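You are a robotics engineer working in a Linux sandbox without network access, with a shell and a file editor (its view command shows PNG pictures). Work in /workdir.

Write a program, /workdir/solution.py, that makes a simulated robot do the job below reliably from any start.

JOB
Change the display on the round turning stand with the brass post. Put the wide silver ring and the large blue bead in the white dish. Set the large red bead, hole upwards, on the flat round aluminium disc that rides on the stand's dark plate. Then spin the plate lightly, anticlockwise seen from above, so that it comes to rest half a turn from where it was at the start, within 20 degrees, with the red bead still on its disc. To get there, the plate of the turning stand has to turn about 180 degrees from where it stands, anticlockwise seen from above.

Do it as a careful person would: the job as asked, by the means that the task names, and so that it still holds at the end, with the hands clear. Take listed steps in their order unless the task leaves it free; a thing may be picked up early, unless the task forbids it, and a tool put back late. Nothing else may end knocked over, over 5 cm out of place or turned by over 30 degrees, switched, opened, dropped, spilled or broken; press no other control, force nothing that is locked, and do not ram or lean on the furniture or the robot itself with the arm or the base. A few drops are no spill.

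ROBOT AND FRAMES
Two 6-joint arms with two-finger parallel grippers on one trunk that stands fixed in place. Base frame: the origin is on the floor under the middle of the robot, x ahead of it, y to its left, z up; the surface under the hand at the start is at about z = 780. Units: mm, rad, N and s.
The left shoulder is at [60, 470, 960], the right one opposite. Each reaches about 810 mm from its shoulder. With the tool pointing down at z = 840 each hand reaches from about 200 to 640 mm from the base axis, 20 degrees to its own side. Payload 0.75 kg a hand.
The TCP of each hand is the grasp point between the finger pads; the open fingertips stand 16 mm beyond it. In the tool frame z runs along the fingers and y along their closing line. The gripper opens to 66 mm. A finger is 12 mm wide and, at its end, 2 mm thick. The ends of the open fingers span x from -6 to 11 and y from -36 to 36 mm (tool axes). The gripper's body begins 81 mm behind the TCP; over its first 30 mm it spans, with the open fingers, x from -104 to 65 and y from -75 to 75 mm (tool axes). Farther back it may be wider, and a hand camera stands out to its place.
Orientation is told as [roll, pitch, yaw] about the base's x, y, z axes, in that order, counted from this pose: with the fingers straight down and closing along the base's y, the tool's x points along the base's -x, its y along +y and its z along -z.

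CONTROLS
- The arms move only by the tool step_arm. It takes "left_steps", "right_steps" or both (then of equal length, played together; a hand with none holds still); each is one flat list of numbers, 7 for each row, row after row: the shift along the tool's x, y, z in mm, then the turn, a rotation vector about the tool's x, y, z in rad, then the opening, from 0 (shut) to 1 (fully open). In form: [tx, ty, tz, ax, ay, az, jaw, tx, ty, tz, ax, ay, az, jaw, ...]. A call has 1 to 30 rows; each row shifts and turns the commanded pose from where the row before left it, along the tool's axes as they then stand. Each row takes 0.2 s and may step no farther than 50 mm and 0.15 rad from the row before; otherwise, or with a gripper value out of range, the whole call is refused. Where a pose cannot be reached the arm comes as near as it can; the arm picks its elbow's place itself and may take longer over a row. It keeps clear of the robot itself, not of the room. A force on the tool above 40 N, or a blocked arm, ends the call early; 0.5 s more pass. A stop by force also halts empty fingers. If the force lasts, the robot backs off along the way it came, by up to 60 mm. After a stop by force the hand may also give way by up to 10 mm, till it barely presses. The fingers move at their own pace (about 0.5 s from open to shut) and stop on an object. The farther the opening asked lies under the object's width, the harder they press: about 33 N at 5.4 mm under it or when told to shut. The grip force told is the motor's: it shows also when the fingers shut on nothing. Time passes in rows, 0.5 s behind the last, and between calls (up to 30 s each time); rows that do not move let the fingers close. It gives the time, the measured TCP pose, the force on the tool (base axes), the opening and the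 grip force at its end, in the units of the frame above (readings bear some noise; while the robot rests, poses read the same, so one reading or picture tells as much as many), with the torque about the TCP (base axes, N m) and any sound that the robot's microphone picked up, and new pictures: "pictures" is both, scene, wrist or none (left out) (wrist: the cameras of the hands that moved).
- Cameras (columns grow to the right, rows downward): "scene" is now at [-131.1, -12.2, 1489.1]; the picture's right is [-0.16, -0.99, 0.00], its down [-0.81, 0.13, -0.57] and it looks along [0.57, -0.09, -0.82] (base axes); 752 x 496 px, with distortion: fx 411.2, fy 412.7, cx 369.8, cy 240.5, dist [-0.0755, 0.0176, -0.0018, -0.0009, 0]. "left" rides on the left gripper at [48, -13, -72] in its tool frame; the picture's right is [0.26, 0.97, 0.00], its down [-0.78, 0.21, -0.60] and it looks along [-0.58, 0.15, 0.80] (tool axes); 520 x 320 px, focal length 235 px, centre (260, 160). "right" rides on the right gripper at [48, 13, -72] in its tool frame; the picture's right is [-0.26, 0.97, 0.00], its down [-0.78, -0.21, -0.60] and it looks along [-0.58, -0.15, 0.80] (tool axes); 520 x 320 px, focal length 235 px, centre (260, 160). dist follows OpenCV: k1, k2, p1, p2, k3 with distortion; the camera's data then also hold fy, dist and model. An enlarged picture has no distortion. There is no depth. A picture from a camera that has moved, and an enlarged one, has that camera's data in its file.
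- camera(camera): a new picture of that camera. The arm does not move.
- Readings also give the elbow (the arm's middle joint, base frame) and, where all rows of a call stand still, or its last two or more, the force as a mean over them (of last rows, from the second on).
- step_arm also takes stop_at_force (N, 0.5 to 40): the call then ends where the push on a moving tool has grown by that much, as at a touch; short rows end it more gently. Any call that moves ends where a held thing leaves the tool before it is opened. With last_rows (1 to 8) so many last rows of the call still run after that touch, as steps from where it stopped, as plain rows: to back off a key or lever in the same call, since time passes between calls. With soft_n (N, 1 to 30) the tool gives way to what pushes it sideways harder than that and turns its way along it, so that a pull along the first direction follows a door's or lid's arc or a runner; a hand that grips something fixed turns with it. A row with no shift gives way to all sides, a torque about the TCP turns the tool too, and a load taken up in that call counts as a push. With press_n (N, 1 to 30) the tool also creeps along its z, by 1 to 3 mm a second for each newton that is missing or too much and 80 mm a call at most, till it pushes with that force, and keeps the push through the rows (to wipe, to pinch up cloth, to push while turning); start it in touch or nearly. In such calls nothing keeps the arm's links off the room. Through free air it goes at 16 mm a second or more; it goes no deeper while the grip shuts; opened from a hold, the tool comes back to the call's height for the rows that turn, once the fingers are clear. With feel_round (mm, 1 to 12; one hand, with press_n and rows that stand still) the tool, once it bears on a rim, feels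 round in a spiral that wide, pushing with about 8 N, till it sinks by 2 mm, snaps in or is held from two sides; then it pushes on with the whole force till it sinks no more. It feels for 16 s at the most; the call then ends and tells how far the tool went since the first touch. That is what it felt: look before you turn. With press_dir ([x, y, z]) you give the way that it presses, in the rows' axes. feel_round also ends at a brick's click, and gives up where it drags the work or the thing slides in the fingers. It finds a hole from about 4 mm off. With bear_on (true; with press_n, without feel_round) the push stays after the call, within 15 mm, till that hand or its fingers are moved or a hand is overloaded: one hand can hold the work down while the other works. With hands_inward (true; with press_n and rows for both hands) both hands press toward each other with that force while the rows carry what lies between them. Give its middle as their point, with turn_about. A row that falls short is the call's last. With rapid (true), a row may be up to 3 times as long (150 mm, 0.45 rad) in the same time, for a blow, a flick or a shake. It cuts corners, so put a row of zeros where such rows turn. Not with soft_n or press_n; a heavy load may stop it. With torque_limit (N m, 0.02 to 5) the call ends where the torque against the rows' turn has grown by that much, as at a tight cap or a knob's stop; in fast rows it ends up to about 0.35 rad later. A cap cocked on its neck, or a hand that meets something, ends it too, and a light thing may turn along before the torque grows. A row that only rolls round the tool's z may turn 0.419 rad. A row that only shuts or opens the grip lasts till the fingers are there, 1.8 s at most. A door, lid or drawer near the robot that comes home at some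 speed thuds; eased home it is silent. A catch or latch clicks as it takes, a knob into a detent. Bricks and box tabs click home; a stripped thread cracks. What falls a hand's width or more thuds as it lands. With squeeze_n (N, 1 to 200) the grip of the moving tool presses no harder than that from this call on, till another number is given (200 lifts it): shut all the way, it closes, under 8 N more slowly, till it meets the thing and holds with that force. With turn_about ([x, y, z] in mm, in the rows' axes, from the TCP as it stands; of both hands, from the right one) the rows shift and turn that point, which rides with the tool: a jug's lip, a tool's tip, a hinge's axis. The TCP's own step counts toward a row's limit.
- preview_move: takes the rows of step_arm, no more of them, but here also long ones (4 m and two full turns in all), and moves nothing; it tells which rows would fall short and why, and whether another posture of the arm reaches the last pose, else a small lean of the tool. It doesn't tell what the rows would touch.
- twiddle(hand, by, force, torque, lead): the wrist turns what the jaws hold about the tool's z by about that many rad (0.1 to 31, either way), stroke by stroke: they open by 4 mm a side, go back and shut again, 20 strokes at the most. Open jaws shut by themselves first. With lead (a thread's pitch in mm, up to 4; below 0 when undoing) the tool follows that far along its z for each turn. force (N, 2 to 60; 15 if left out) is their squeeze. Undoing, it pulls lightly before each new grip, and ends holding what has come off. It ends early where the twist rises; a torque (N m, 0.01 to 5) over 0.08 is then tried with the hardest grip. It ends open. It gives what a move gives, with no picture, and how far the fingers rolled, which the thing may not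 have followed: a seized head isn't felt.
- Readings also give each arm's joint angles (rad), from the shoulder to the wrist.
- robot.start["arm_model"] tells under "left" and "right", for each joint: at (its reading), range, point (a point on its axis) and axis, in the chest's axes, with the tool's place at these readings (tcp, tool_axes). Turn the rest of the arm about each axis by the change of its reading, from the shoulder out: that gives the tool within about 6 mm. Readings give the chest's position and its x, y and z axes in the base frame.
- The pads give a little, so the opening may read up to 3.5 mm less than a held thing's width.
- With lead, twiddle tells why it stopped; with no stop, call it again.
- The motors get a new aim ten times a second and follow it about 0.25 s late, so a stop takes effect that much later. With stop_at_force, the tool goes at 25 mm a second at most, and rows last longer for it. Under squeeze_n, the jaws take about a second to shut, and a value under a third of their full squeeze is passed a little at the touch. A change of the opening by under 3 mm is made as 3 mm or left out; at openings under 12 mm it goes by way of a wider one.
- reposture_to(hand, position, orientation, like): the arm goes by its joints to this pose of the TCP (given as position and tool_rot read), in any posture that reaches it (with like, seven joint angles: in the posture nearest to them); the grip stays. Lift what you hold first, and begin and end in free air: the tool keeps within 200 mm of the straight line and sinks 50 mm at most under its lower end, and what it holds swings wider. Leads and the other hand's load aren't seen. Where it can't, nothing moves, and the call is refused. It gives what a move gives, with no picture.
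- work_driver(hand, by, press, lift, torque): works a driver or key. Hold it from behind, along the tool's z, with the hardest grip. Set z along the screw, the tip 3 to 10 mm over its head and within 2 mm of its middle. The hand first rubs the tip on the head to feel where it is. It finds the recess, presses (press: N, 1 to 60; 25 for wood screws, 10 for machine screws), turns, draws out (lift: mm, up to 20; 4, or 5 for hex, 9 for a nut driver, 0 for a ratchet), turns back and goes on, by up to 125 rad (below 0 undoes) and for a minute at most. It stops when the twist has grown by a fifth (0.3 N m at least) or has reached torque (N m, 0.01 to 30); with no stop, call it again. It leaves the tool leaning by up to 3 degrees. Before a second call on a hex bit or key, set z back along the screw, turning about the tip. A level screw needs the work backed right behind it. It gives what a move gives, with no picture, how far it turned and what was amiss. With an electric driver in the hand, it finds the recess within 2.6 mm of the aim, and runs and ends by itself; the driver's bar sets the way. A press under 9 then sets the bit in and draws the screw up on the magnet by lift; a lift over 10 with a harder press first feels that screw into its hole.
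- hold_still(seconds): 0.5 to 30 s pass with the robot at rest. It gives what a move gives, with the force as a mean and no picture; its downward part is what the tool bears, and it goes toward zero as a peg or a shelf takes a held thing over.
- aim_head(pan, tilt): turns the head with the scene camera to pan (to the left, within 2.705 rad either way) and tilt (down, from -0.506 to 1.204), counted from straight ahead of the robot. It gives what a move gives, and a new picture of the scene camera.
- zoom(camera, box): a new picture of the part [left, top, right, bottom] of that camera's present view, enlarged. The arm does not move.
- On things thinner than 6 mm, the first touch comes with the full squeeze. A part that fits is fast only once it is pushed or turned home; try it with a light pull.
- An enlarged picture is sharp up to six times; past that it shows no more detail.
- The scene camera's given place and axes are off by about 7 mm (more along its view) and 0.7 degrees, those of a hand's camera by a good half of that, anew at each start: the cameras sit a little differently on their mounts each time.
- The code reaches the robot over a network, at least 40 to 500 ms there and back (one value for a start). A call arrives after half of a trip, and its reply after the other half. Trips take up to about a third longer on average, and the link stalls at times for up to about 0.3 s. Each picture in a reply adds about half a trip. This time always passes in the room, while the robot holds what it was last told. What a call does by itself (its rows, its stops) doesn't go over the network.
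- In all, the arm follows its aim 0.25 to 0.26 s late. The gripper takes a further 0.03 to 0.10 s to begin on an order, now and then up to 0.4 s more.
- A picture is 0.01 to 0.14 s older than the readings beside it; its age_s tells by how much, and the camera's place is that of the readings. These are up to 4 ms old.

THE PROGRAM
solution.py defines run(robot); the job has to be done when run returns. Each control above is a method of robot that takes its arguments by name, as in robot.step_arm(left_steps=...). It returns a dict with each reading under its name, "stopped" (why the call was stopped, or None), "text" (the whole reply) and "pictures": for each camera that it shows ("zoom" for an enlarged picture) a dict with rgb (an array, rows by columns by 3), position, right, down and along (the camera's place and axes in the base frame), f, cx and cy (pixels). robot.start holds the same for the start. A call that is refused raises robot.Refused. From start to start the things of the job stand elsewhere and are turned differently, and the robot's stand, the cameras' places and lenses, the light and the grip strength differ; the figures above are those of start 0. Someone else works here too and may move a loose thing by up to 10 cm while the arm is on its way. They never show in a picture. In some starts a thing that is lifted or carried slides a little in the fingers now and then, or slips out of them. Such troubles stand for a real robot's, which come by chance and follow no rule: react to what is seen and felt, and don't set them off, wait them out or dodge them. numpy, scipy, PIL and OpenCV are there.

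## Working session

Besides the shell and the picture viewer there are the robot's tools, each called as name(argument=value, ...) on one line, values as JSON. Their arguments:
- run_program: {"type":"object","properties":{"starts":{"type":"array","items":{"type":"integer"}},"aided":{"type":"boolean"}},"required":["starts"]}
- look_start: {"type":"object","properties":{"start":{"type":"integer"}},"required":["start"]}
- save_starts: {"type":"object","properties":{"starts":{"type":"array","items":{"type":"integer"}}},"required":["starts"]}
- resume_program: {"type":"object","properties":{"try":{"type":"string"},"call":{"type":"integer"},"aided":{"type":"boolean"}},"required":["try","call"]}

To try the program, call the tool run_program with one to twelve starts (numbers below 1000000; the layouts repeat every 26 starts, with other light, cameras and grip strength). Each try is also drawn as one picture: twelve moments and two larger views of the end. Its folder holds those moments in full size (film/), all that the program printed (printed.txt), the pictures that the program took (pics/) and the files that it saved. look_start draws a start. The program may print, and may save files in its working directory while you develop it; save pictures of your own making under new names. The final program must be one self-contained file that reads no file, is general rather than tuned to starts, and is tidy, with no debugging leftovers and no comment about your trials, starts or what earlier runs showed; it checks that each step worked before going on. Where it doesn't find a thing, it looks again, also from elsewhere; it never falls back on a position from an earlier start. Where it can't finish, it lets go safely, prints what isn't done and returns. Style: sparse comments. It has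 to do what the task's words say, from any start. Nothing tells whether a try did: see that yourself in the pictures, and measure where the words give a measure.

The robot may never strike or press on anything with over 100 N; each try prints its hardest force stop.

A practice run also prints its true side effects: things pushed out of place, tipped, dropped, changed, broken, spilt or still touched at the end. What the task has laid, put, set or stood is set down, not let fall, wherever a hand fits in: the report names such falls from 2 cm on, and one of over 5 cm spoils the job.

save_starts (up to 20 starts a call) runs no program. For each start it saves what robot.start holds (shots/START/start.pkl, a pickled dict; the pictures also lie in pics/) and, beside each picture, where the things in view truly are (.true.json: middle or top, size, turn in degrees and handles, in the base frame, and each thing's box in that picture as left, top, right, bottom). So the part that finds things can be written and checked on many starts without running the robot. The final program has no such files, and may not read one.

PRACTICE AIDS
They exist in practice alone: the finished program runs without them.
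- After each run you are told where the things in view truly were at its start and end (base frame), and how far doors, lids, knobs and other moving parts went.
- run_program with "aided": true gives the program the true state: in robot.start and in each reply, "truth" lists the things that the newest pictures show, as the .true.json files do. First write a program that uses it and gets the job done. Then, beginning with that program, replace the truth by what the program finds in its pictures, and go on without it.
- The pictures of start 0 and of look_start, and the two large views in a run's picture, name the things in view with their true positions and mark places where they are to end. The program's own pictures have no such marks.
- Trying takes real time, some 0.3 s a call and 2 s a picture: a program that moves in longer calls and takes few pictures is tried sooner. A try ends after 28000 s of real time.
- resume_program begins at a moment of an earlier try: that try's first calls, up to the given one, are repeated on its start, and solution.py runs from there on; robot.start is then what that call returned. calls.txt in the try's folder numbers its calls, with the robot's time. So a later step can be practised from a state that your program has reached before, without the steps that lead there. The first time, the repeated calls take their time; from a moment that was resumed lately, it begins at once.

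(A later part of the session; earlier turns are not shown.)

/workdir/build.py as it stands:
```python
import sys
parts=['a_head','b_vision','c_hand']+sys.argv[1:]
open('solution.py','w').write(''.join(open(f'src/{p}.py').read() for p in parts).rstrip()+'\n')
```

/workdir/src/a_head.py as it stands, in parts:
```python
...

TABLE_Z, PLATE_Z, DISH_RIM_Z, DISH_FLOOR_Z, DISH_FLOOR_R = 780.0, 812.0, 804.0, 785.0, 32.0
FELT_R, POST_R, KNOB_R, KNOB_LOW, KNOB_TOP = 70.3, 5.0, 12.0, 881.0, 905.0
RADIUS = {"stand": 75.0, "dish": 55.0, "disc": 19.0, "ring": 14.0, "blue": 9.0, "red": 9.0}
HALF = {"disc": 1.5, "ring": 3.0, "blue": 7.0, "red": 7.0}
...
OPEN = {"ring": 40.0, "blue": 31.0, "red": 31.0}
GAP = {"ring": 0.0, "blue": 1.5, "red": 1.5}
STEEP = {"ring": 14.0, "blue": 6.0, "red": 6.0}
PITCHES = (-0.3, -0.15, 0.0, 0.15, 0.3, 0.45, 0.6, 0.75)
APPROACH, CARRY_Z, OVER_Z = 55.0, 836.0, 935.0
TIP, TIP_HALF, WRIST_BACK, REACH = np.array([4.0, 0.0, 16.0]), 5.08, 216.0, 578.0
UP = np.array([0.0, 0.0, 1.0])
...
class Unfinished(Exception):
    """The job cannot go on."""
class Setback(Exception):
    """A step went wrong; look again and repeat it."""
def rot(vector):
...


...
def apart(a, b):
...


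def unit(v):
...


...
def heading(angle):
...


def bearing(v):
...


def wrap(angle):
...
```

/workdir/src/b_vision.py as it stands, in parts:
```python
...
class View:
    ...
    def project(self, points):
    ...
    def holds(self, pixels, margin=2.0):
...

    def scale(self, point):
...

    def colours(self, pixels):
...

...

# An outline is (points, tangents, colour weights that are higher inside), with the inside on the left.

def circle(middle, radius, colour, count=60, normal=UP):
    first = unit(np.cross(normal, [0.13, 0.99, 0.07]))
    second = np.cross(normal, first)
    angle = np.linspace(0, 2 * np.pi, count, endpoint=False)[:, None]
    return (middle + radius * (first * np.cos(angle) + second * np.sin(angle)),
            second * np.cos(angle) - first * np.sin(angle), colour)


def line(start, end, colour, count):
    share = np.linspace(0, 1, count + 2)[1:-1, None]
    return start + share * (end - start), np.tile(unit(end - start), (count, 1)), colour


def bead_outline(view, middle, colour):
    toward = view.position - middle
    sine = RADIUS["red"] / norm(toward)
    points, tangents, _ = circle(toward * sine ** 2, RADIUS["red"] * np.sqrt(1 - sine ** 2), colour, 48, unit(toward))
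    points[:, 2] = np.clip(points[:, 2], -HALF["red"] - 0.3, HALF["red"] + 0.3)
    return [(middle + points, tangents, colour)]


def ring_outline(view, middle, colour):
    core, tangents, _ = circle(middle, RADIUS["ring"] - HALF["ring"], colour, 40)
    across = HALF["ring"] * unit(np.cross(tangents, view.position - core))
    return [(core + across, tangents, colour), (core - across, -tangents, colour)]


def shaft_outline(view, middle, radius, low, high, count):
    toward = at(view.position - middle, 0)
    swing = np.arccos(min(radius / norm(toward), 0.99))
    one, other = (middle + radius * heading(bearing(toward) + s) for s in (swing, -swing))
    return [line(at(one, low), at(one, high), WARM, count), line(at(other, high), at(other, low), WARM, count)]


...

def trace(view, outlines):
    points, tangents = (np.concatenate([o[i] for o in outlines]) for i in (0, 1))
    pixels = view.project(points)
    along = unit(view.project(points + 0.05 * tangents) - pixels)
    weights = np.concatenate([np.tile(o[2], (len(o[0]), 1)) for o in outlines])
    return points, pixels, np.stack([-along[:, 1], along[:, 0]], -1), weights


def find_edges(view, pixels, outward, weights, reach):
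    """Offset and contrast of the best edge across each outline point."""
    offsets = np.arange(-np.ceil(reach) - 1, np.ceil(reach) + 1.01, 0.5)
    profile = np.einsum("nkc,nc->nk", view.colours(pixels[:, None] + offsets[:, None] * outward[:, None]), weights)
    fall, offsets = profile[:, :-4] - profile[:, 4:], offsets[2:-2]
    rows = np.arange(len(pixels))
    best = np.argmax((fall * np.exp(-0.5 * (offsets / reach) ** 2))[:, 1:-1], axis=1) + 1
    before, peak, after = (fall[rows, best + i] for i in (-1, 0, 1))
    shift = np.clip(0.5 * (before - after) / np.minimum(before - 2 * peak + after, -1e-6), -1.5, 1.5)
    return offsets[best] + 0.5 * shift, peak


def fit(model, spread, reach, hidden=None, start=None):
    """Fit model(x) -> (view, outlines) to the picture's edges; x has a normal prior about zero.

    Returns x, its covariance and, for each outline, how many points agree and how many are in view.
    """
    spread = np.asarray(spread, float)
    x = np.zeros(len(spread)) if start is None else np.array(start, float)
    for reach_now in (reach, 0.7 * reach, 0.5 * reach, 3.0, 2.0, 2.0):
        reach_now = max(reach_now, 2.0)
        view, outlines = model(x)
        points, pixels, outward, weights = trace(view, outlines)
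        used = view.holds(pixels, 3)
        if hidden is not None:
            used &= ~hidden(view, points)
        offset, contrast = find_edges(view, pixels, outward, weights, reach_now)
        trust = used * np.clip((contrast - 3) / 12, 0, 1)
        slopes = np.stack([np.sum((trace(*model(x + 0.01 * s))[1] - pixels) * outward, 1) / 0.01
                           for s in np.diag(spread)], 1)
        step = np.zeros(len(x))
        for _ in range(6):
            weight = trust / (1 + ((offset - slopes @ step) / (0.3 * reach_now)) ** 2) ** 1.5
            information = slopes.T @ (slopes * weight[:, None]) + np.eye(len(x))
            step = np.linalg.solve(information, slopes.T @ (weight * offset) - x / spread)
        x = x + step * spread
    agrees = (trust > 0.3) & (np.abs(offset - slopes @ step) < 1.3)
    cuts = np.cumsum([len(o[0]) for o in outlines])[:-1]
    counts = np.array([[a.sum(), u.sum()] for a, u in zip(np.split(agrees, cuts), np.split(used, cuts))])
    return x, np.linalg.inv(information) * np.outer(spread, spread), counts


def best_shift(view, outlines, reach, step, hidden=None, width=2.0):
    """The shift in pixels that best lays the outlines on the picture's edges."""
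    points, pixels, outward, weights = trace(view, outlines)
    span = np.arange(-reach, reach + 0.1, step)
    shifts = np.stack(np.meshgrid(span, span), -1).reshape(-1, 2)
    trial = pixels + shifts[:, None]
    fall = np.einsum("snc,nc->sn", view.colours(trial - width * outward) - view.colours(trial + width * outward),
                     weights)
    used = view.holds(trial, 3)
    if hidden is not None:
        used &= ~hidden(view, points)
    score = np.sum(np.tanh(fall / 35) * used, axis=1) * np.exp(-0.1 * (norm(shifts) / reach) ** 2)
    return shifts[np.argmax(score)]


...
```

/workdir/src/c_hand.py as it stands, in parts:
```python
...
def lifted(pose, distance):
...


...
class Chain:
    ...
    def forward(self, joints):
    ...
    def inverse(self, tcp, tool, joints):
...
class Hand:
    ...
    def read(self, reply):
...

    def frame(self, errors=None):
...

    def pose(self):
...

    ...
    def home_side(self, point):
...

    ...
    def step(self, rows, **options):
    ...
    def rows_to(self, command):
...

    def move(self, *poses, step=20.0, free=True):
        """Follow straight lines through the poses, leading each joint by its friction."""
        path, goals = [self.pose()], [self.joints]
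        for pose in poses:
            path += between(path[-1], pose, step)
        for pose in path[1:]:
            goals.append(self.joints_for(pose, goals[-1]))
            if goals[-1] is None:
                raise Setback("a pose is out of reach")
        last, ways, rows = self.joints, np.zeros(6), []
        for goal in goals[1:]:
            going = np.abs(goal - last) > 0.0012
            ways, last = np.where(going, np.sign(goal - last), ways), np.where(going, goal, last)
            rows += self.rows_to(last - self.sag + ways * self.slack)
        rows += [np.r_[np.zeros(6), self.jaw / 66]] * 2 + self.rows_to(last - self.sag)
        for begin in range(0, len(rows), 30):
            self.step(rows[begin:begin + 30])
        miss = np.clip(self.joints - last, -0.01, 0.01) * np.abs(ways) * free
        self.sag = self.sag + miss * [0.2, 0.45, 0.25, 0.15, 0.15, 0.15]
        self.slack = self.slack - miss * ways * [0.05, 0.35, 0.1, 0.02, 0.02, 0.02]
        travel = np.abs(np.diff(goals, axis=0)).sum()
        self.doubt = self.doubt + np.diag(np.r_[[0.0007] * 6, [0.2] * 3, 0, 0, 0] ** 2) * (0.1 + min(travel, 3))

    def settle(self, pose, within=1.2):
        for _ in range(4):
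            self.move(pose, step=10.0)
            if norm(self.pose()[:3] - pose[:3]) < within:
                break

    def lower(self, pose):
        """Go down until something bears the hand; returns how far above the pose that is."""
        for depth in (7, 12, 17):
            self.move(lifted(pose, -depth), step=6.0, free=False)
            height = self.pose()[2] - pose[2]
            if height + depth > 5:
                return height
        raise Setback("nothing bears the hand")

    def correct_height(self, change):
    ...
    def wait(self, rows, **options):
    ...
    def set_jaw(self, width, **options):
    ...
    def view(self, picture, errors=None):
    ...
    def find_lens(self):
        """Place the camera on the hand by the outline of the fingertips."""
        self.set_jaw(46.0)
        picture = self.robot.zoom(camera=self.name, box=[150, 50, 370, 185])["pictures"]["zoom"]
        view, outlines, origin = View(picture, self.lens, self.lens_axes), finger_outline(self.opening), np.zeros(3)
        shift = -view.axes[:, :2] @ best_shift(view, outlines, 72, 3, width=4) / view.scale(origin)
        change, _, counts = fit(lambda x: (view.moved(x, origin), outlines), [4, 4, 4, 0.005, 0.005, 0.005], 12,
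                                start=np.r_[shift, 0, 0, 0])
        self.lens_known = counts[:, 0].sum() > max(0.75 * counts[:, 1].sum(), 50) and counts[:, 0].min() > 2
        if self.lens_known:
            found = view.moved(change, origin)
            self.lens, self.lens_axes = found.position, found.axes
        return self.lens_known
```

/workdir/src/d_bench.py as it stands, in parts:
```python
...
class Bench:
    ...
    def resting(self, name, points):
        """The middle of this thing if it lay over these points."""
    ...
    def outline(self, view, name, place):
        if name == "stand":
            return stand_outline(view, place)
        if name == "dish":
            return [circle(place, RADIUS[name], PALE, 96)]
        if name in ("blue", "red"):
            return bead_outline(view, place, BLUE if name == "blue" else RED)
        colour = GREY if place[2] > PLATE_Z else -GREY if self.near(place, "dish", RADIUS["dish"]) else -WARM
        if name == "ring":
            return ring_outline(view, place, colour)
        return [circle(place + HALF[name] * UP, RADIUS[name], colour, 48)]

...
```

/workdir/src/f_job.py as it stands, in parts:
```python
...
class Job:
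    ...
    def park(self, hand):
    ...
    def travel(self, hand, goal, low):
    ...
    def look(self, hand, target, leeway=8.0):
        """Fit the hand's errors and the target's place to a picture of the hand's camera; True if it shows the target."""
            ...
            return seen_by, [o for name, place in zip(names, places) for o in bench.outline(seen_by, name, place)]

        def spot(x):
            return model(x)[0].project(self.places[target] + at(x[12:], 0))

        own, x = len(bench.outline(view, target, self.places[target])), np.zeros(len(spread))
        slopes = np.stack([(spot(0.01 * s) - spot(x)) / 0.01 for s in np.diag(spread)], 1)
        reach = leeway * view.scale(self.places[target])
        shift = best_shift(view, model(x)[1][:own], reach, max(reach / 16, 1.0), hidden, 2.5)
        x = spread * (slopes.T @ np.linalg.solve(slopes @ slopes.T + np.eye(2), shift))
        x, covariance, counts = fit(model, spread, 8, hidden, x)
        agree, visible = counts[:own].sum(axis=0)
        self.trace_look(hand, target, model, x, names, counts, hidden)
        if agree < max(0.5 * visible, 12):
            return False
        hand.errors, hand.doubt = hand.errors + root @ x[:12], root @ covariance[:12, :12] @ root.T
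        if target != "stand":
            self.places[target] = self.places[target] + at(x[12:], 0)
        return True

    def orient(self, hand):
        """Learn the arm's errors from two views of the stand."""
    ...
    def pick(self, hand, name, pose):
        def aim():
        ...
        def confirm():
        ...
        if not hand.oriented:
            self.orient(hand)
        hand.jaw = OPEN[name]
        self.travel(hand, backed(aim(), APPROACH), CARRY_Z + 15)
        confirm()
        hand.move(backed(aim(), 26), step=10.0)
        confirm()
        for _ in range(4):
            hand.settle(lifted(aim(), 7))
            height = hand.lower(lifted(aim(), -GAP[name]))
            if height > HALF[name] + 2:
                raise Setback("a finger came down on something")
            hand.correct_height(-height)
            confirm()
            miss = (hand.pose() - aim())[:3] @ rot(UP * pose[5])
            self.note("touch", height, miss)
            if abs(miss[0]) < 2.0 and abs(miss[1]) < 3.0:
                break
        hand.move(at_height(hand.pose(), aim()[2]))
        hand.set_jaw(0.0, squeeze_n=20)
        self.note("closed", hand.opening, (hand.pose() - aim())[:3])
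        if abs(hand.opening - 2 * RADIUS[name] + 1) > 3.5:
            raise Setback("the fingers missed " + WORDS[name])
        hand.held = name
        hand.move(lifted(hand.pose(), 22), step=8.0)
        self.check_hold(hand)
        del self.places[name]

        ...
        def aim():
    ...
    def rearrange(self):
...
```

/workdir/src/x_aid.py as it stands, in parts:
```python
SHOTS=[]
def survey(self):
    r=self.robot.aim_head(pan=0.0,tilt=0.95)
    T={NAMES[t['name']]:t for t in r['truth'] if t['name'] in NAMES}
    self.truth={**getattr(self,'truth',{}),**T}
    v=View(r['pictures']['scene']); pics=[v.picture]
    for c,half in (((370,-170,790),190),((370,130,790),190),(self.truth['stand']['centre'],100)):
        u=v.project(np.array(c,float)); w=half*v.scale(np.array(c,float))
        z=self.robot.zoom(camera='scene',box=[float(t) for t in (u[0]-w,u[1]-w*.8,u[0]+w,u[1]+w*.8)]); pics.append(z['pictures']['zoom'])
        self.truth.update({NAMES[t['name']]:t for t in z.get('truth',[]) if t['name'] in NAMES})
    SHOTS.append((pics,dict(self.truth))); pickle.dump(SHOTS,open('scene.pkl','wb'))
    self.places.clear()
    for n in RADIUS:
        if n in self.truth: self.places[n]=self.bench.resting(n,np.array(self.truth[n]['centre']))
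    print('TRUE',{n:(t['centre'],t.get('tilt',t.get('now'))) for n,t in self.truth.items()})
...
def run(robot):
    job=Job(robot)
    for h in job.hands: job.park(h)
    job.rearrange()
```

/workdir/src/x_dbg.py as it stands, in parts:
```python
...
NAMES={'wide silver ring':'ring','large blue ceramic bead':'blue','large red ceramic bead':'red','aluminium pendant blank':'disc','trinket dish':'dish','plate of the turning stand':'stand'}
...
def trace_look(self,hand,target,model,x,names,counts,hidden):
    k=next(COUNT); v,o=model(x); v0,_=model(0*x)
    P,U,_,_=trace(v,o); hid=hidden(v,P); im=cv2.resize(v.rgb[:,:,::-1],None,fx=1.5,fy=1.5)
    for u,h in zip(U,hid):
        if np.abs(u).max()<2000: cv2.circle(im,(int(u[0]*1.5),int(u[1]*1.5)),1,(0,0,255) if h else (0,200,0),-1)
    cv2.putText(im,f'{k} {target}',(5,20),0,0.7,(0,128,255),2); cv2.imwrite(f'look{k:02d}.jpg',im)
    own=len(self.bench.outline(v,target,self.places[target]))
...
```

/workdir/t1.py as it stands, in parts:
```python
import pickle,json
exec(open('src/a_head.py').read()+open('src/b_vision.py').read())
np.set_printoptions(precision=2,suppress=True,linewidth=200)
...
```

View /workdir/pics/m.png

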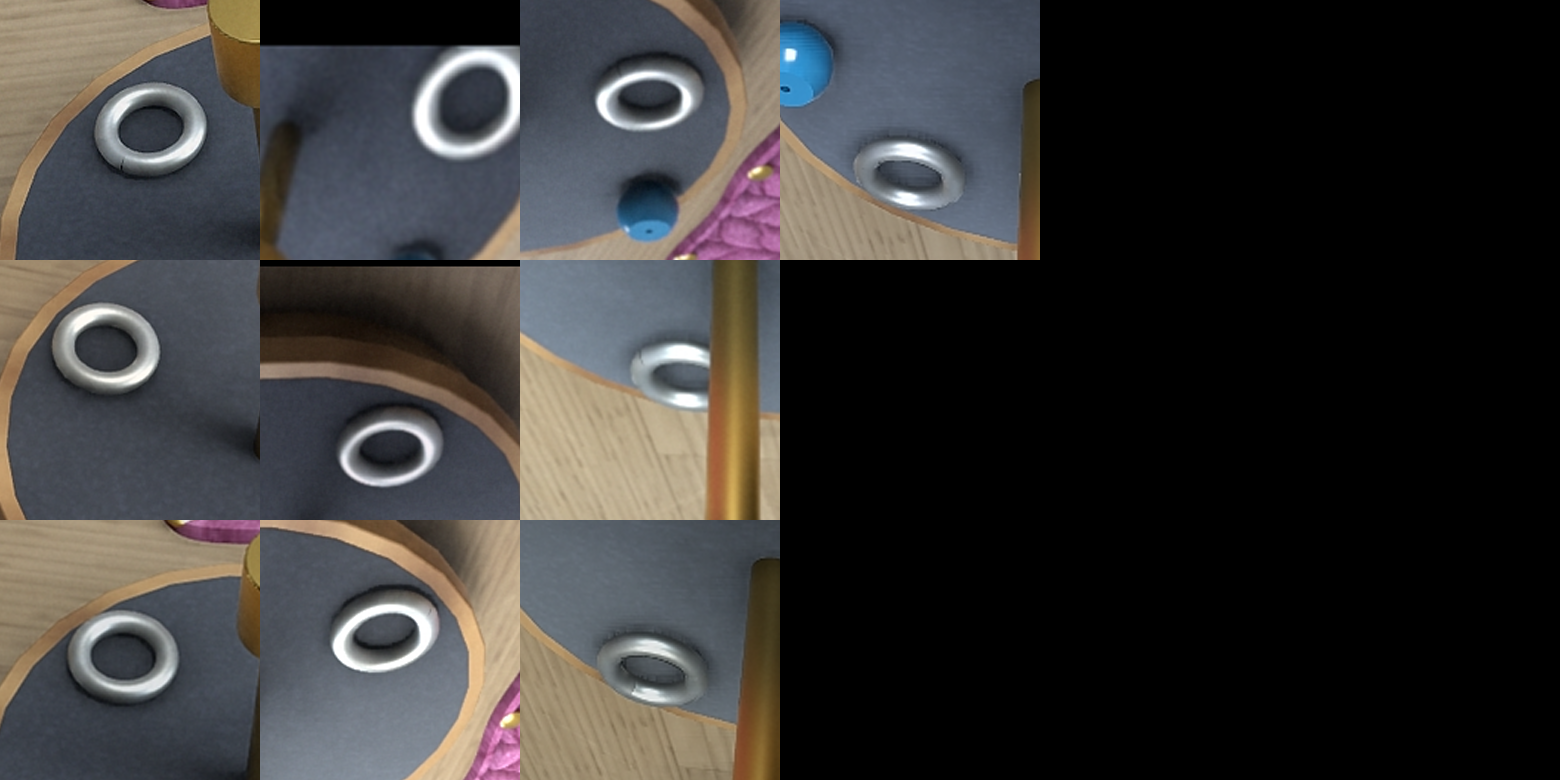

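```bash
cd /workdir; python - <<'EOF'
s=open('src/b_vision.py').read()
s=s.replace('''# An outline is (points, tangents, colour weights that are higher inside), with the inside on the left.

def circle(middle, radius, colour, count=60, normal=UP):''','''# An outline is (points, tangents, colour weights, width). With no width it is an edge that has more of the
# colour on its left; else it is the middle of a band that has more of it than both sides.

def circle(middle, radius, colour, count=60, normal=UP, width=0.0):''')
s=s.replace("second * np.cos(angle) - first * np.sin(angle), colour)","second * np.cos(angle) - first * np.sin(angle), colour, width)")
s=s.replace("np.tile(unit(end - start), (count, 1)), colour\n","np.tile(unit(end - start), (count, 1)), colour, 0.0\n")
s=s.replace('''    points, tangents, _ = circle(toward * sine ** 2, RADIUS["red"] * np.sqrt(1 - sine ** 2), colour, 48, unit(toward))
''','''    points, *rest = circle(toward * sine ** 2, RADIUS["red"] * np.sqrt(1 - sine ** 2), colour, 48, unit(toward))
''').replace("return [(middle + points, tangents, colour)]","return [(middle + points, *rest)]")
a=s.index('def ring_outline'); b=s.index('def shaft_outline')
s=s[:a]+s[b:]
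a=s.index('def trace('); b=s.index('def fit(')
s=s[:a]+'''def trace(view, outlines):
    """The outlines' points, their pixels and their outward directions in the picture."""
    points, tangents = (np.concatenate([o[i] for o in outlines]) for i in (0, 1))
    pixels = view.project(points)
    along = unit(view.project(points + 0.05 * tangents) - pixels)
    return points, pixels, np.stack([-along[:, 1], along[:, 0]], -1)


def contrast(view, outlines, pixels, outward, blur=1.0):
    """How strongly the picture shows the outlines at these pixels."""
    weights = np.concatenate([np.tile(o[2], (len(o[0]), 1)) for o in outlines])
    taps = np.concatenate([np.tile(np.array([-0.17, 0.17, -0.55, 0.55]) * o[3] * view.scale(o[0].mean(axis=0)) if o[3]
                                   else [-blur, -blur, blur, blur], (len(o[0]), 1)) for o in outlines])
    seen = [np.sum(view.colours(pixels + tap[:, None] * outward) * weights, -1) for tap in taps.T]
    return (seen[0] + seen[1] - seen[2] - seen[3]) / 2


def find_edges(view, outlines, pixels, outward, reach):
    """Offset and contrast of the best edge across each outline point."""
    offsets = np.arange(-np.ceil(reach), np.ceil(reach) + 0.01, 0.5)
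    fall = contrast(view, outlines, pixels + offsets[:, None, None] * outward, outward).T
    rows = np.arange(len(pixels))
    best = np.argmax((fall * np.exp(-0.5 * (offsets / reach) ** 2))[:, 1:-1], axis=1) + 1
    before, peak, after = (fall[rows, best + i] for i in (-1, 0, 1))
    shift = np.clip(0.5 * (before - after) / np.minimum(before - 2 * peak + after, -1e-6), -1.5, 1.5)
    return offsets[best] + 0.5 * shift, peak


'''+s[b:]
s=s.replace('''        points, pixels, outward, weights = trace(view, outlines)
        used = view.holds(pixels, 3)''','''        points, pixels, outward = trace(view, outlines)
        used = view.holds(pixels, 3)''')
s=s.replace('''        offset, contrast = find_edges(view, pixels, outward, weights, reach_now)
        trust = used * np.clip((contrast - 3) / 12, 0, 1)''','''        offset, strength = find_edges(view, outlines, pixels, outward, reach_now)
        trust = used * np.clip((strength - 3) / 12, 0, 1)''')
s=s.replace('''def best_shift(view, outlines, reach, step, hidden=None, width=2.0):''','''def best_shift(view, outlines, reach, step, hidden=None, blur=2.5):''')
s=s.replace('''    points, pixels, outward, weights = trace(view, outlines)
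    span''','''    points, pixels, outward = trace(view, outlines)
    span''')
s=s.replace('''    fall = np.einsum("snc,nc->sn", view.colours(trial - width * outward) - view.colours(trial + width * outward),
                     weights)
''','''    fall = contrast(view, outlines, trial, outward, blur)
''')
s=s.replace('''    agrees = (trust > 0.3) & (np.abs(offset - slopes @ step) < 1.3)
''','''    slack = np.concatenate([np.full(len(o[0]), 2.0 if o[3] else 1.3) for o in outlines])
    agrees = (trust > 0.3) & (np.abs(offset - slopes @ step) < slack)
''')
open('src/b_vision.py','w').write(s)
s=open('src/c_hand.py').read()
s=s.replace("72, 3, width=4)","72, 3, blur=4)")
open('src/c_hand.py','w').write(s)
s=open('src/d_bench.py').read()
s=s.replace("            return ring_outline(view, place, colour)","            return [circle(place + 0.8 * UP, RADIUS[name] - HALF[name], colour, 48, width=2 * HALF[name])]")
open('src/d_bench.py','w').write(s)
s=open('src/f_job.py').read()
s=s.replace(", hidden, 2.5)",", hidden)")
open('src/f_job.py','w').write(s)
s=open('src/x_dbg.py').read()
s=s.replace("P,U,_,_=","P,U,_=")
open('src/x_dbg.py','w').write(s)
s=open('src/x_aid.py').read()
s=s.replace("    SHOTS.append(","    if len(SHOTS)>6: raise Unfinished('enough')\n    SHOTS.append(")
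s=s.replace("    job.rearrange()","    try: job.rearrange()\n    except Unfinished as e: print('UNFINISHED',e)\n    print(' '*1600)")
open('src/x_aid.py','w').write(s)
EOF
python build.py d_bench e_plan f_job x_dbg x_aid
```

```text
(no output)
```

run_program(starts=[0], aided=true)

```text
start 0: the program ran to its end; ended at 200 s after 132 calls; force stops 0; side effects: none; picture: runs/012_start0/film.png
truly, at the start (base frame, mm): wide silver ring middle [397.0, 33.0, 815.0], turned 145.0 degrees; trinket dish middle [385.0, 229.0, 792.0], turned -16.0 degrees; large blue ceramic bead middle [416.0, -17.0, 819.0], turned -19.0 degrees; large red ceramic bead middle [308.0, -96.0, 787.0], turned 121.0 degrees; aluminium pendant blank middle [321.0, 24.0, 813.0], turned 33.0 degrees; plate of the turning stand middle [360.0, 0.0, 813.0], turned to -0.0 degrees (shut 0.0, open 360.0); turning display stand middle [360.0, 0.0, 790.0], turned -90.0 degrees; start key of the UV lamp middle [565.0, 125.0, 869.0], slid to -0.0 (shut 0.0, open 2.0); tray of the UV lamp middle [565.0, 165.0, 802.0], slid to 0.0 (shut 0.0, open 92.0); UV resin lamp middle [595.0, 165.0, 824.0], turned -90.0 degrees; mould of pink resin gel middle [505.0, 300.0, 788.0], turned -90.0 degrees; silver flower link middle [559.0, -202.0, 789.0], turned -114.0 degrees; silver flower link middle [558.0, -215.0, 787.0], turned -48.0 degrees; spool of rust brown waxed thread middle [610.0, -255.0, 805.0], turned -90.0 degrees; bead box middle [630.0, -300.0, 805.0], turned -90.0 degrees; lever of the embossing press middle [577.0, 452.0, 1015.0], turned to -0.0 degrees (shut 0.0, open 76.0)
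truly, at the end (base frame, mm): wide silver ring middle [400.0, 214.0, 791.0], turned -156.0 degrees; trinket dish middle [385.0, 228.0, 792.0], turned -17.0 degrees; large blue ceramic bead middle [379.0, 235.0, 795.0], turned -51.0 degrees; large red ceramic bead middle [322.0, 29.0, 822.0], turned 79.0 degrees; aluminium pendant blank middle [324.0, 28.0, 813.0], turned 25.0 degrees; plate of the turning stand middle [360.0, 0.0, 813.0], turned to -7.7 degrees (shut 0.0, open 360.0); mould of pink resin gel middle [505.0, 300.0, 788.0], turned -90.0 degrees; lever of the embossing press middle [577.0, 452.0, 1015.0], turned to -0.0 degrees (shut 0.0, open 76.0); brass bangle middle [330.0, -600.0, 784.0], turned -90.0 degrees; ram of the press middle [575.0, 490.0, 927.0], slid to -0.0 (shut 0.0, open 40.0); spool of purple and white waxed thread middle [611.0, -356.0, 805.0], turned -90.0 degrees; start key of the UV lamp middle [565.0, 125.0, 869.0], slid to -0.0 (shut 0.0, open 2.0); tray of the UV lamp middle [565.0, 165.0, 802.0], slid to 0.0 (shut 0.0, open 92.0); spool of rust brown waxed thread middle [610.0, -255.0, 805.0], turned -90.0 degrees; UV resin lamp middle [595.0, 165.0, 824.0], turned -90.0 degrees; bead box middle [630.0, -300.0, 805.0], turned -90.0 degrees
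truly, parts that move: plate of the turning stand turns from 0 (shut) to 360 (open) degrees: -0 at the start, -9.4 to -0 on the way, -7.7 at the end; start key of the UV lamp slides from 0 (shut) to 2 (open) mm: -0 at the start, -0 to -0 on the way, -0 at the end; tray of the UV lamp slides from 0 (shut) to 92 (open) mm: 0 at the start, 0 to 0 on the way, 0 at the end; lever of the embossing press turns from 0 (shut) to 76 (open) degrees: -0 at the start, -0 to -0 on the way, -0 at the end; ram of the press slides from 0 (shut) to 40 (open) mm: -0 at the start, -0 to -0 on the way, -0 at the end
 -0.53] tgt [ 0.5  -0.07]
 look 21 red [35 48] rest [ 77 113] cam [ 0.23  0.06 -0.23] tgt [0.06 0.3 ]
* touch 0.08 [-2.01  0.05 -1.24]
 look 22 red [37 48] rest [ 77 112] cam [0.17 0.2  0.02] tgt [-0.03 -0.02]
* touch 0.28 [-3.22  0.99 -1.14]
 look 23 red [37 48] rest [ 80 117] cam [ 0.18  0.06 -0.05] tgt [-0.04  0.04]
* touch -0.08 [-2.92  0.12 -1.06]
 look 24 red [39 48] rest [ 80 114] cam [ 0.06  0.02 -0.14] tgt [0.43 0.11]
* touch -0.02 [-1.32  0.17 -1.54]
* closed 17.1 [0.58 1.38 0.26]
 look 25 disc [33 33] rest [64 70] cam [-0.87 -0.85  0.35] tgt [-1.16  0.06]
 look 26 disc [27 27] rest [62 68] cam [-0.03  0.03  0.09] tgt [-0.02 -0.11]
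* set 0.23 [0.73 2.09 0.23]
TRUE {'ring': ([400.0, 214.0, 791.0], 0), 'dish': ([385.0, 228.0, 792.0], 0), 'blue': ([379.0, 235.0, 795.0], 0), 'red': ([322.0, 29.0, 822.0], 0), 'disc': ([324.0, 28.0, 813.0], 0), 'stand': ([360.0, 0.0, 813.0], -7.7)}
```

```bash
cd /workdir; cat runs/012_start0/printed.txt | sed 's/  */ /g'
```

```text
TRUE {'ring': ([397.0, 33.0, 815.0], 0), 'dish': ([385.0, 229.0, 792.0], 0), 'blue': ([416.0, -17.0, 819.0], 0), 'red': ([308.0, -96.0, 787.0], 0), 'disc': ([321.0, 24.0, 813.0], 0), 'stand': ([360.0, 0.0, 813.0], -0.0)}
* plan ring left [396.75 31.07 813.5 0.3 0. 1.44] dish [396.45 217.94 786.5 0.3 0. 2.5 ]
 look 0 stand [121 134] rest [165 165] cam [-5.16 0.24 8.27] tgt [-0.01 -0.03]
 look 1 stand [125 127] rest [203 203] cam [ 0.89 0.04 -0.63] tgt [-0.04 0.16]
 look 2 ring [48 48] rest [155 162] cam [ 1.2 0.66 -1.41] tgt [-0.12 -0.46]
 look 3 ring [48 48] rest [133 149] cam [ 0.21 -0.25 -0.24] tgt [0.17 0.09]
 look 4 ring [48 48] rest [101 120] cam [-0.47 0.02 -0.11] tgt [ 1.96 -2.29]
* touch 1.75 [ 0.04 -0.99 1.11]
* closed 27.9 [ 1.71 -1.04 1.29]
 look 5 dish [35 37] rest [ 0 29] cam [-1.74 0.37 0.2 ] tgt [ 2.64 -0.51]
 look 6 dish [37 39] rest [ 0 37] cam [ 0.67 -0.31 -0.65] tgt [0.67 1.13]
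* set 3.87 [ 3.79 -3.73 3.87]
TRUE {'ring': ([400.0, 214.0, 791.0], 0), 'dish': ([385.0, 228.0, 792.0], 0), 'blue': ([413.0, -25.0, 819.0], 0), 'red': ([308.0, -96.0, 787.0], 0), 'disc': ([325.0, 29.0, 813.0], 0), 'stand': ([360.0, 0.0, 813.0], -9.4)}
* plan blue right [412.44 -23.57 815. 0.3 0. 5.09] stand [285.07 91.62 783. 0.3 0. 4.07]
 look 7 stand [118 124] rest [251 263] cam [ 3.95 -4.22 4.21] tgt [-0.04 0.06]
 look 8 stand [128 129] rest [134 140] cam [-0.5 0.46 -1.69] tgt [-0. -0.02]
 look 9 blue [39 48] rest [185 204] cam [1.26 1.49 1.06] tgt [ 0.19 -1.25]
 look 10 blue [38 48] rest [184 211] cam [-0.08 -0.12 -0.14] tgt [ 0.1 -0.17]
 look 11 blue [29 48] rest [144 178] cam [0.12 0.3 0.2 ] tgt [0.98 2.78]
* touch 1.17 [-0.01 0.83 -0.49]
* closed 16.9 [1.76 1.48 0.97]
 look 12 stand [40 41] rest [143 147] cam [-0.39 0.95 -0.16] tgt [ 0.15 -0.11]
 look 13 stand [11 15] rest [100 125] cam [ 0.35 0.56 -0.17] tgt [ 0.09 -0.02]
* set -0.5 [ 1.29 1.83 -0.5 ]
TRUE {'ring': ([400.0, 214.0, 791.0], 0), 'dish': ([385.0, 228.0, 792.0], 0), 'blue': ([287.0, 92.0, 787.0], 0), 'red': ([308.0, -96.0, 787.0], 0), 'disc': ([324.0, 28.0, 813.0], 0), 'stand': ([360.0, 0.0, 813.0], -6.4)}
* plan blue left [287.45 91.26 782.26 0.15 0. 2.11] dish [375.8 237.39 787.26 0.15 0. 2.51]
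 look 14 blue [48 48] rest [121 146] cam [-0.32 -0.8 0.07] tgt [-0.34 0.98]
 look 15 blue [48 48] rest [101 111] cam [ 0. -0.04 0.36] tgt [ 0. -0.02]
 look 16 blue [47 48] rest [ 96 118] cam [-0.02 -0.2 -0.16] tgt [0.32 0.04]
* touch 0.31 [-1.82 -0.18 -1.49]
* closed 16.9 [ 1.15 0.33 -1.49]
 look 17 dish [53 60] rest [24 51] cam [-1.26 1.04 -0.57] tgt [ 3. -0.19]
 look 18 dish [48 52] rest [22 41] cam [-0.47 -0.05 0.12] tgt [-1.1 1.22]
* set 4.46 [ 5.11 -4.16 4.46]
TRUE {'ring': ([400.0, 214.0, 791.0], 0), 'dish': ([385.0, 228.0, 792.0], 0), 'blue': ([379.0, 235.0, 795.0], 0), 'red': ([308.0, -96.0, 787.0], 0), 'disc': ([324.0, 28.0, 813.0], 0), 'stand': ([360.0, 0.0, 813.0], -6.4)}
* plan red right [308.85 -94.72 783. 0.3 0. 4.13] disc [325.53 28.06 818. 0.3 0. 3.18]
 look 19 red [39 48] rest [ 94 129] cam [ 1.07 -1.03 -0.71] tgt [-0.44 -1.5 ]
 look 20 red [39 48] rest [ 88 143] cam [ 0.04 0.34 -0.53] tgt [ 0.5 -0.07]
 look 21 red [35 48] rest [ 77 113] cam [ 0.23 0.06 -0.23] tgt [0.06 0.3 ]
* touch 0.08 [-2.01 0.05 -1.24]
 look 22 red [37 48] rest [ 77 112] cam [0.17 0.2 0.02] tgt [-0.03 -0.02]
* touch 0.28 [-3.22 0.99 -1.14]
 look 23 red [37 48] rest [ 80 117] cam [ 0.18 0.06 -0.05] tgt [-0.04 0.04]
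* touch -0.08 [-2.92 0.12 -1.06]
 look 24 red [39 48] rest [ 80 114] cam [ 0.06 0.02 -0.14] tgt [0.43 0.11]
* touch -0.02 [-1.32 0.17 -1.54]
* closed 17.1 [0.58 1.38 0.26]
 look 25 disc [33 33] rest [64 70] cam [-0.87 -0.85 0.35] tgt [-1.16 0.06]
 look 26 disc [27 27] rest [62 68] cam [-0.03 0.03 0.09] tgt [-0.02 -0.11]
* set 0.23 [0.73 2.09 0.23]
TRUE {'ring': ([400.0, 214.0, 791.0], 0), 'dish': ([385.0, 228.0, 792.0], 0), 'blue': ([379.0, 235.0, 795.0], 0), 'red': ([322.0, 29.0, 822.0], 0), 'disc': ([324.0, 28.0, 813.0], 0), 'stand': ([360.0, 0.0, 813.0], -7.7)}
 
```

```bash
cd /workdir; python - <<'EOF'
s=open('src/a_head.py').read()
s=s.replace("804.0, 785.0, 32.0","804.0, 788.0").replace("DISH_FLOOR_Z, DISH_FLOOR_R =","DISH_FLOOR_Z =").replace('"blue": 1.5, "red": 1.5}\nSTEEP','"blue": 2.0, "red": 2.0}\nSTEEP')
open('src/a_head.py','w').write(s)
s=open('src/c_hand.py').read()
s=s.replace("for depth in (7, 12, 17):","for depth in (4, 7, 10, 14):").replace("if height + depth > 5:","if height + depth > 3.2:")
s=s.replace("def move(self, *poses, step=20.0, free=True):","def move(self, *poses, step=20.0, free=True, bear=False):")
s=s.replace("* 2 + self.rows_to(last - self.sag)","* 2 + ([] if bear else self.rows_to(last - self.sag))")
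open('src/c_hand.py','w').write(s)
s=open('src/f_job.py').read()
a=s.index('        for _ in range(4):\n            hand.settle(lifted(aim(), 7))'); b=s.index('        hand.set_jaw(0.0')
s=s[:a]+'''        hand.settle(lifted(aim(), 7))
        if self.places[name][2] < PLATE_Z:
            height = hand.lower(lifted(aim(), -GAP[name]))
            self.note("touch", height)
            if height > HALF[name] + 3:
                raise Setback("a finger came down on something")
            hand.correct_height(-height)
            hand.move(lifted(aim(), 6))
        confirm()
        hand.settle(lifted(aim(), 0 if GAP[name] else 4))
        if not GAP[name]:
            self.note("down", hand.lower(aim()))
'''+s[b:]
s=s.rstrip()+'''

    def flick(self, stroke, hand, turn=0.0, pitch=0.4, lift=(0, 70, 20), press=6, radius=45.0, lead=0.83):
        stand = self.places["stand"]
        side = hand.home_side(stand) + turn
        along = heading(side + np.pi / 2)
        start = np.r_[stand + radius * heading(side) - lead * stroke * along + TIP_HALF * np.sin(pitch) * UP, pitch, 0, side]
        if not hand.oriented:
            self.orient(hand)
        hand.jaw = 0.0
        self.travel(hand, lifted(start, 30), CARRY_Z + 15)
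        self.look(hand, "stand")
        hand.settle(lifted(start, 6))
        hand.move(lifted(start, -press), step=6.0, free=False, bear=True)
        self.note("pressed", (hand.pose() - start)[:3] @ rot(UP * side))
        tcp, tool, _ = hand.chain.forward(hand.command)
        true_to_read = tool @ hand.frame()[1].T
        shifts = [stroke * share * along + up * UP for share, up in zip((1, 1, 0.3), lift)]
        before = hand.wait(1, pictures="scene")
        reply = hand.step([np.r_[tool.T @ shift, 0, 0, 0, 0] for shift in shifts], rapid=True)
        hand.command = hand.chain.inverse(tcp + sum(shifts), tool, hand.command)
        return before

'''
open('src/f_job.py','w').write(s)
EOF
cat > src/x_flick.py <<'EOF'

Job.trace_look=lambda *a:None
def run(robot):
    print(sorted(robot.start))
    job=Job(robot)
    for h in job.hands: job.park(h)
    def state(r=None):
        r=r or robot.aim_head(pan=0.0,tilt=0.95)
        T={NAMES[t['name']]:t for t in r['truth'] if t['name'] in NAMES}
        for n in RADIUS:
            if n in T: job.places[n]=job.bench.resting(n,np.array(T[n]['centre']))
        return T
    h=job.hands[0]
    for stroke in (30,45,58,58,58,58,52,52,20,64):
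        T=state(); C=job.places['stand']; d=bearing(job.places['disc']-C)
        k=[h for h in job.hands if abs(wrap(d-h.home_side(C)+np.arctan(.83*stroke/45)))>1.05][0]
        if k is not h: job.park(h); h=k
        b=job.flick(stroke,h); a0=T['stand']['now']; a1=state(b)['stand']['now']
        h.wait(3); T=state()
        print('F',h.name,stroke,'press',round(a1-a0,1),'turned',round(T['stand']['now']-a0,1),T['stand']['centre'],[(np.round(apart(job.places[n],job.places['stand']),1),T[n]['tilt']) for n in('disc','red') if n in T],np.round(apart(job.places['red'],job.places['disc']),1))
    print(' '*1600)
EOF
python build.py d_bench e_plan f_job x_dbg x_flick; tail -3 runs/012_start0/calls.txt | cut -c1-200
```

```text
130 199.5 s zoom
131 199.6 s zoom
132 199.7 s zoom
```

resume_program(try="012_start0", call=128, aided=true)

```text
start 0: the program ran to its end; ended at 360 s after 113 calls; force stops 0; side effects: bracelet stand was pushed out of place; picture: runs/013_start0/film.png
truly, at the start (base frame, mm): wide silver ring middle [397.0, 33.0, 815.0], turned 145.0 degrees; trinket dish middle [385.0, 229.0, 792.0], turned -16.0 degrees; large blue ceramic bead middle [416.0, -17.0, 819.0], turned -19.0 degrees; large red ceramic bead middle [308.0, -96.0, 787.0], turned 121.0 degrees; aluminium pendant blank middle [321.0, 24.0, 813.0], turned 33.0 degrees; plate of the turning stand middle [360.0, 0.0, 813.0], turned to -0.0 degrees (shut 0.0, open 360.0); turning display stand middle [360.0, 0.0, 790.0], turned -90.0 degrees; start key of the UV lamp middle [565.0, 125.0, 869.0], slid to -0.0 (shut 0.0, open 2.0); tray of the UV lamp middle [565.0, 165.0, 802.0], slid to 0.0 (shut 0.0, open 92.0); UV resin lamp middle [595.0, 165.0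, 824.0], turned -90.0 degrees; mould of pink resin gel middle [505.0, 300.0, 788.0], turned -90.0 degrees; silver flower link middle [559.0, -202.0, 789.0], turned -114.0 degrees; silver flower link middle [558.0, -215.0, 787.0], turned -48.0 degrees; spool of rust brown waxed thread middle [610.0, -255.0, 805.0], turned -90.0 degrees; bead box middle [630.0, -300.0, 805.0], turned -90.0 degrees; lever of the embossing press middle [577.0, 452.0, 1015.0], turned to -0.0 degrees (shut 0.0, open 76.0)
truly, at the end (base frame, mm): wide silver ring middle [400.0, 214.0, 791.0], turned -156.0 degrees; trinket dish middle [385.0, 228.0, 792.0], turned -17.0 degrees; large blue ceramic bead middle [379.0, 235.0, 795.0], turned -51.0 degrees; large red ceramic bead middle [384.0, -110.0, 822.0], turned -121.0 degrees; aluminium pendant blank middle [389.0, -104.0, 813.0], turned -174.0 degrees; plate of the turning stand middle [367.0, -61.0, 813.0], turned to 521.4 degrees (shut 0.0, open 360.0); turning display stand middle [367.0, -61.0, 790.0], turned -91.0 degrees; brass bangle middle [330.0, -600.0, 784.0], turned -90.0 degrees; silver flower link middle [559.0, -202.0, 789.0], turned -114.0 degrees; silver flower link middle [558.0, -215.0, 787.0], turned -48.0 degrees; start key of the UV lamp middle [565.0, 125.0, 869.0], slid to -0.0 (shut 0.0, open 2.0); spool of purple and white waxed thread middle [611.0, -356.0, 805.0], turned -90.0 degrees; spool of rust brown waxed thread middle [610.0, -255.0, 805.0], turned -90.0 degrees; tray of the UV lamp middle [565.0, 165.0, 802.0], slid to 0.0 (shut 0.0, open 92.0); bead box middle [630.0, -300.0, 805.0], turned -90.0 degrees; UV resin lamp middle [595.0, 165.0, 824.0], turned -90.0 degrees
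truly, parts that move: plate of the turning stand turns from 0 (shut) to 360 (open) degrees: -0 at the start, -12.6 to 521.4 on the way, 521.4 at the end; start key of the UV lamp slides from 0 (shut) to 2 (open) mm: -0 at the start, -0 to -0 on the way, -0 at the end; tray of the UV lamp slides from 0 (shut) to 92 (open) mm: 0 at the start, 0 to 0 on the way, 0 at the end; lever of the embossing press turns from 0 (shut) to 76 (open) degrees: -0 at the start, -0 to -0 on the way, -0 at the end; ram of the press slides from 0 (shut) to 40 (open) mm: -0 at the start, -0 to -0 on the way, -0 at the end; bead scale tare button slides from 0 (shut) to 2 (open) mm: -0 at the start, -0 to -0 on the way, -0 at the end
ed 60.7 [354.0, -28.0, 813.0] [(np.float64(47.0), 0), (np.float64(50.2), 0)] 5.0
* pressed [-2.92 -3.17  1.67]
F left 58 press -2.9 turned 60.4 [350.0, -42.0, 813.0] [(np.float64(48.0), 0), (np.float64(50.6), 0)] 6.1
* pressed [-2.36  0.11  0.4 ]
F right 58 press -1.2 turned 58.3 [362.0, -39.0, 813.0] [(np.float64(46.1), 0), (np.float64(50.0), 0)] 7.2
* pressed [-3.54 -0.76  0.71]
F right 52 press -2.4 turned 55.3 [374.0, -37.0, 813.0] [(np.float64(47.4), 0), (np.float64(50.7), 0)] 7.3
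* pressed [-3.72 -2.77  1.56]
F left 52 press -3.0 turned 60.8 [371.0, -48.0, 813.0] [(np.float64(46.9), 0), (np.float64(50.2), 0)] 7.3
* pressed [-2.14 -2.29  1.27]
F left 20 press -1.2 turned 30.4 [371.0, -48.0, 813.0] [(np.float64(47.7), 0), (np.float64(50.3), 0)] 7.1
* pressed [-2.77 -3.01  1.27]
F left 64 press -2.6 turned 39.5 [367.0, -61.0, 813.0] [(np.float64(48.3), 0), (np.float64(51.9), 0)] 7.8
```

```bash
cd /workdir; cat runs/013_start0/printed.txt | sed 's/  */ /g; s/np.float64//g'; tail -14 runs/013_start0/calls.txt | cut -c1-160
```

```text
['arm_model', 'chest axes', 'chest position', 'clock', 'head pan, tilt', 'left_contact_force', 'left_elbow', 'left_finger_force', 'left_joint angles', 'left_moment', 'left_opening', 'left_position', 'left_tool_rot', 'pictures', "right joints allow a turn about the tool's z of", 'right_contact_force', 'right_elbow', 'right_finger_force', 'right_joint angles', 'right_moment', 'right_opening', 'right_position', 'right_tool_rot', 'stopped', 'text', 'truth']
* pressed [-3.18 -2.87 0.6 ]
F right 30 press -4.9 turned 39.0 [361.0, 0.0, 813.0] [((46.0), 0), ((48.0), 0)] 2.0
* pressed [-2.32 -3.64 1.71]
F left 45 press -2.2 turned 49.0 [360.0, -4.0, 813.0] [((45.3), 0), ((47.4), 0)] 2.2
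* pressed [-3.1 -3.6 1.57]
F left 58 press -3.4 turned 75.7 [357.0, -16.0, 813.0] [((47.5), 0), ((48.3), 0)] 2.8
* pressed [-2.38 -3.2 1.52]
F left 58 press -2.6 turned 60.7 [354.0, -28.0, 813.0] [((47.0), 0), ((50.2), 0)] 5.0
* pressed [-2.92 -3.17 1.67]
F left 58 press -2.9 turned 60.4 [350.0, -42.0, 813.0] [((48.0), 0), ((50.6), 0)] 6.1
* pressed [-2.36 0.11 0.4 ]
F right 58 press -1.2 turned 58.3 [362.0, -39.0, 813.0] [((46.1), 0), ((50.0), 0)] 7.2
* pressed [-3.54 -0.76 0.71]
F right 52 press -2.4 turned 55.3 [374.0, -37.0, 813.0] [((47.4), 0), ((50.7), 0)] 7.3
* pressed [-3.72 -2.77 1.56]
F left 52 press -3.0 turned 60.8 [371.0, -48.0, 813.0] [((46.9), 0), ((50.2), 0)] 7.3
* pressed [-2.14 -2.29 1.27]
F left 20 press -1.2 turned 30.4 [371.0, -48.0, 813.0] [((47.7), 0), ((50.3), 0)] 7.1
* pressed [-2.77 -3.01 1.27]
F left 64 press -2.6 turned 39.5 [367.0, -61.0, 813.0] [((48.3), 0), ((51.9), 0)] 7.8
 
228 343.9 s step_arm
229 345.1 s step_arm
230 346.3 s step_arm
231 347.4 s aim_head
232 348.4 s aim_head
233 350.6 s step_arm
234 351.4 s step_arm
235 353.4 s step_arm
236 354.8 s step_arm
237 356.1 s step_arm
238 356.9 s step_arm
239 358.1 s step_arm
240 359.2 s step_arm
241 360.3 s aim_head
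```

```bash
cd /workdir; ls runs/013_start0/film; sed -n '126,160p' runs/013_start0/calls.txt | tr '\n' ';'
```

```text
00_0s.png
01_37s.png
02_84s.png
03_120s.png
04_188s.png
05_222s.png
06_267s.png
07_302s.png
08_318s.png
09_334s.png
10_348s.png
11_360s.png
126 192.2 s step_arm;127 194.2 s step_arm;128 198.4 s step_arm;129 199.4 s aim_head;130 200.6 s step_arm;131 200.7 s zoom;132 203.9 s step_arm;133 204.7 s step_arm;134 207.4 s step_arm;135 208.2 s step_arm;136 211.3 s step_arm;137 212.1 s step_arm;138 213.8 s step_arm;139 215.2 s step_arm;140 216.8 s step_arm;141 217.5 s step_arm;142 218.7 s step_arm;143 219.9 s step_arm;144 220.9 s aim_head;145 222.0 s aim_head;146 225.6 s step_arm;147 226.8 s step_arm;148 226.9 s zoom;149 229.9 s step_arm;150 230.7 s step_arm;151 233.2 s step_arm;152 233.9 s step_arm;153 237.1 s step_arm;154 237.8 s step_arm;155 239.7 s step_arm;156 241.1 s step_arm;157 242.5 s step_arm;158 243.2 s step_arm;159 244.4 s step_arm;160 245.6 s step_arm;
```

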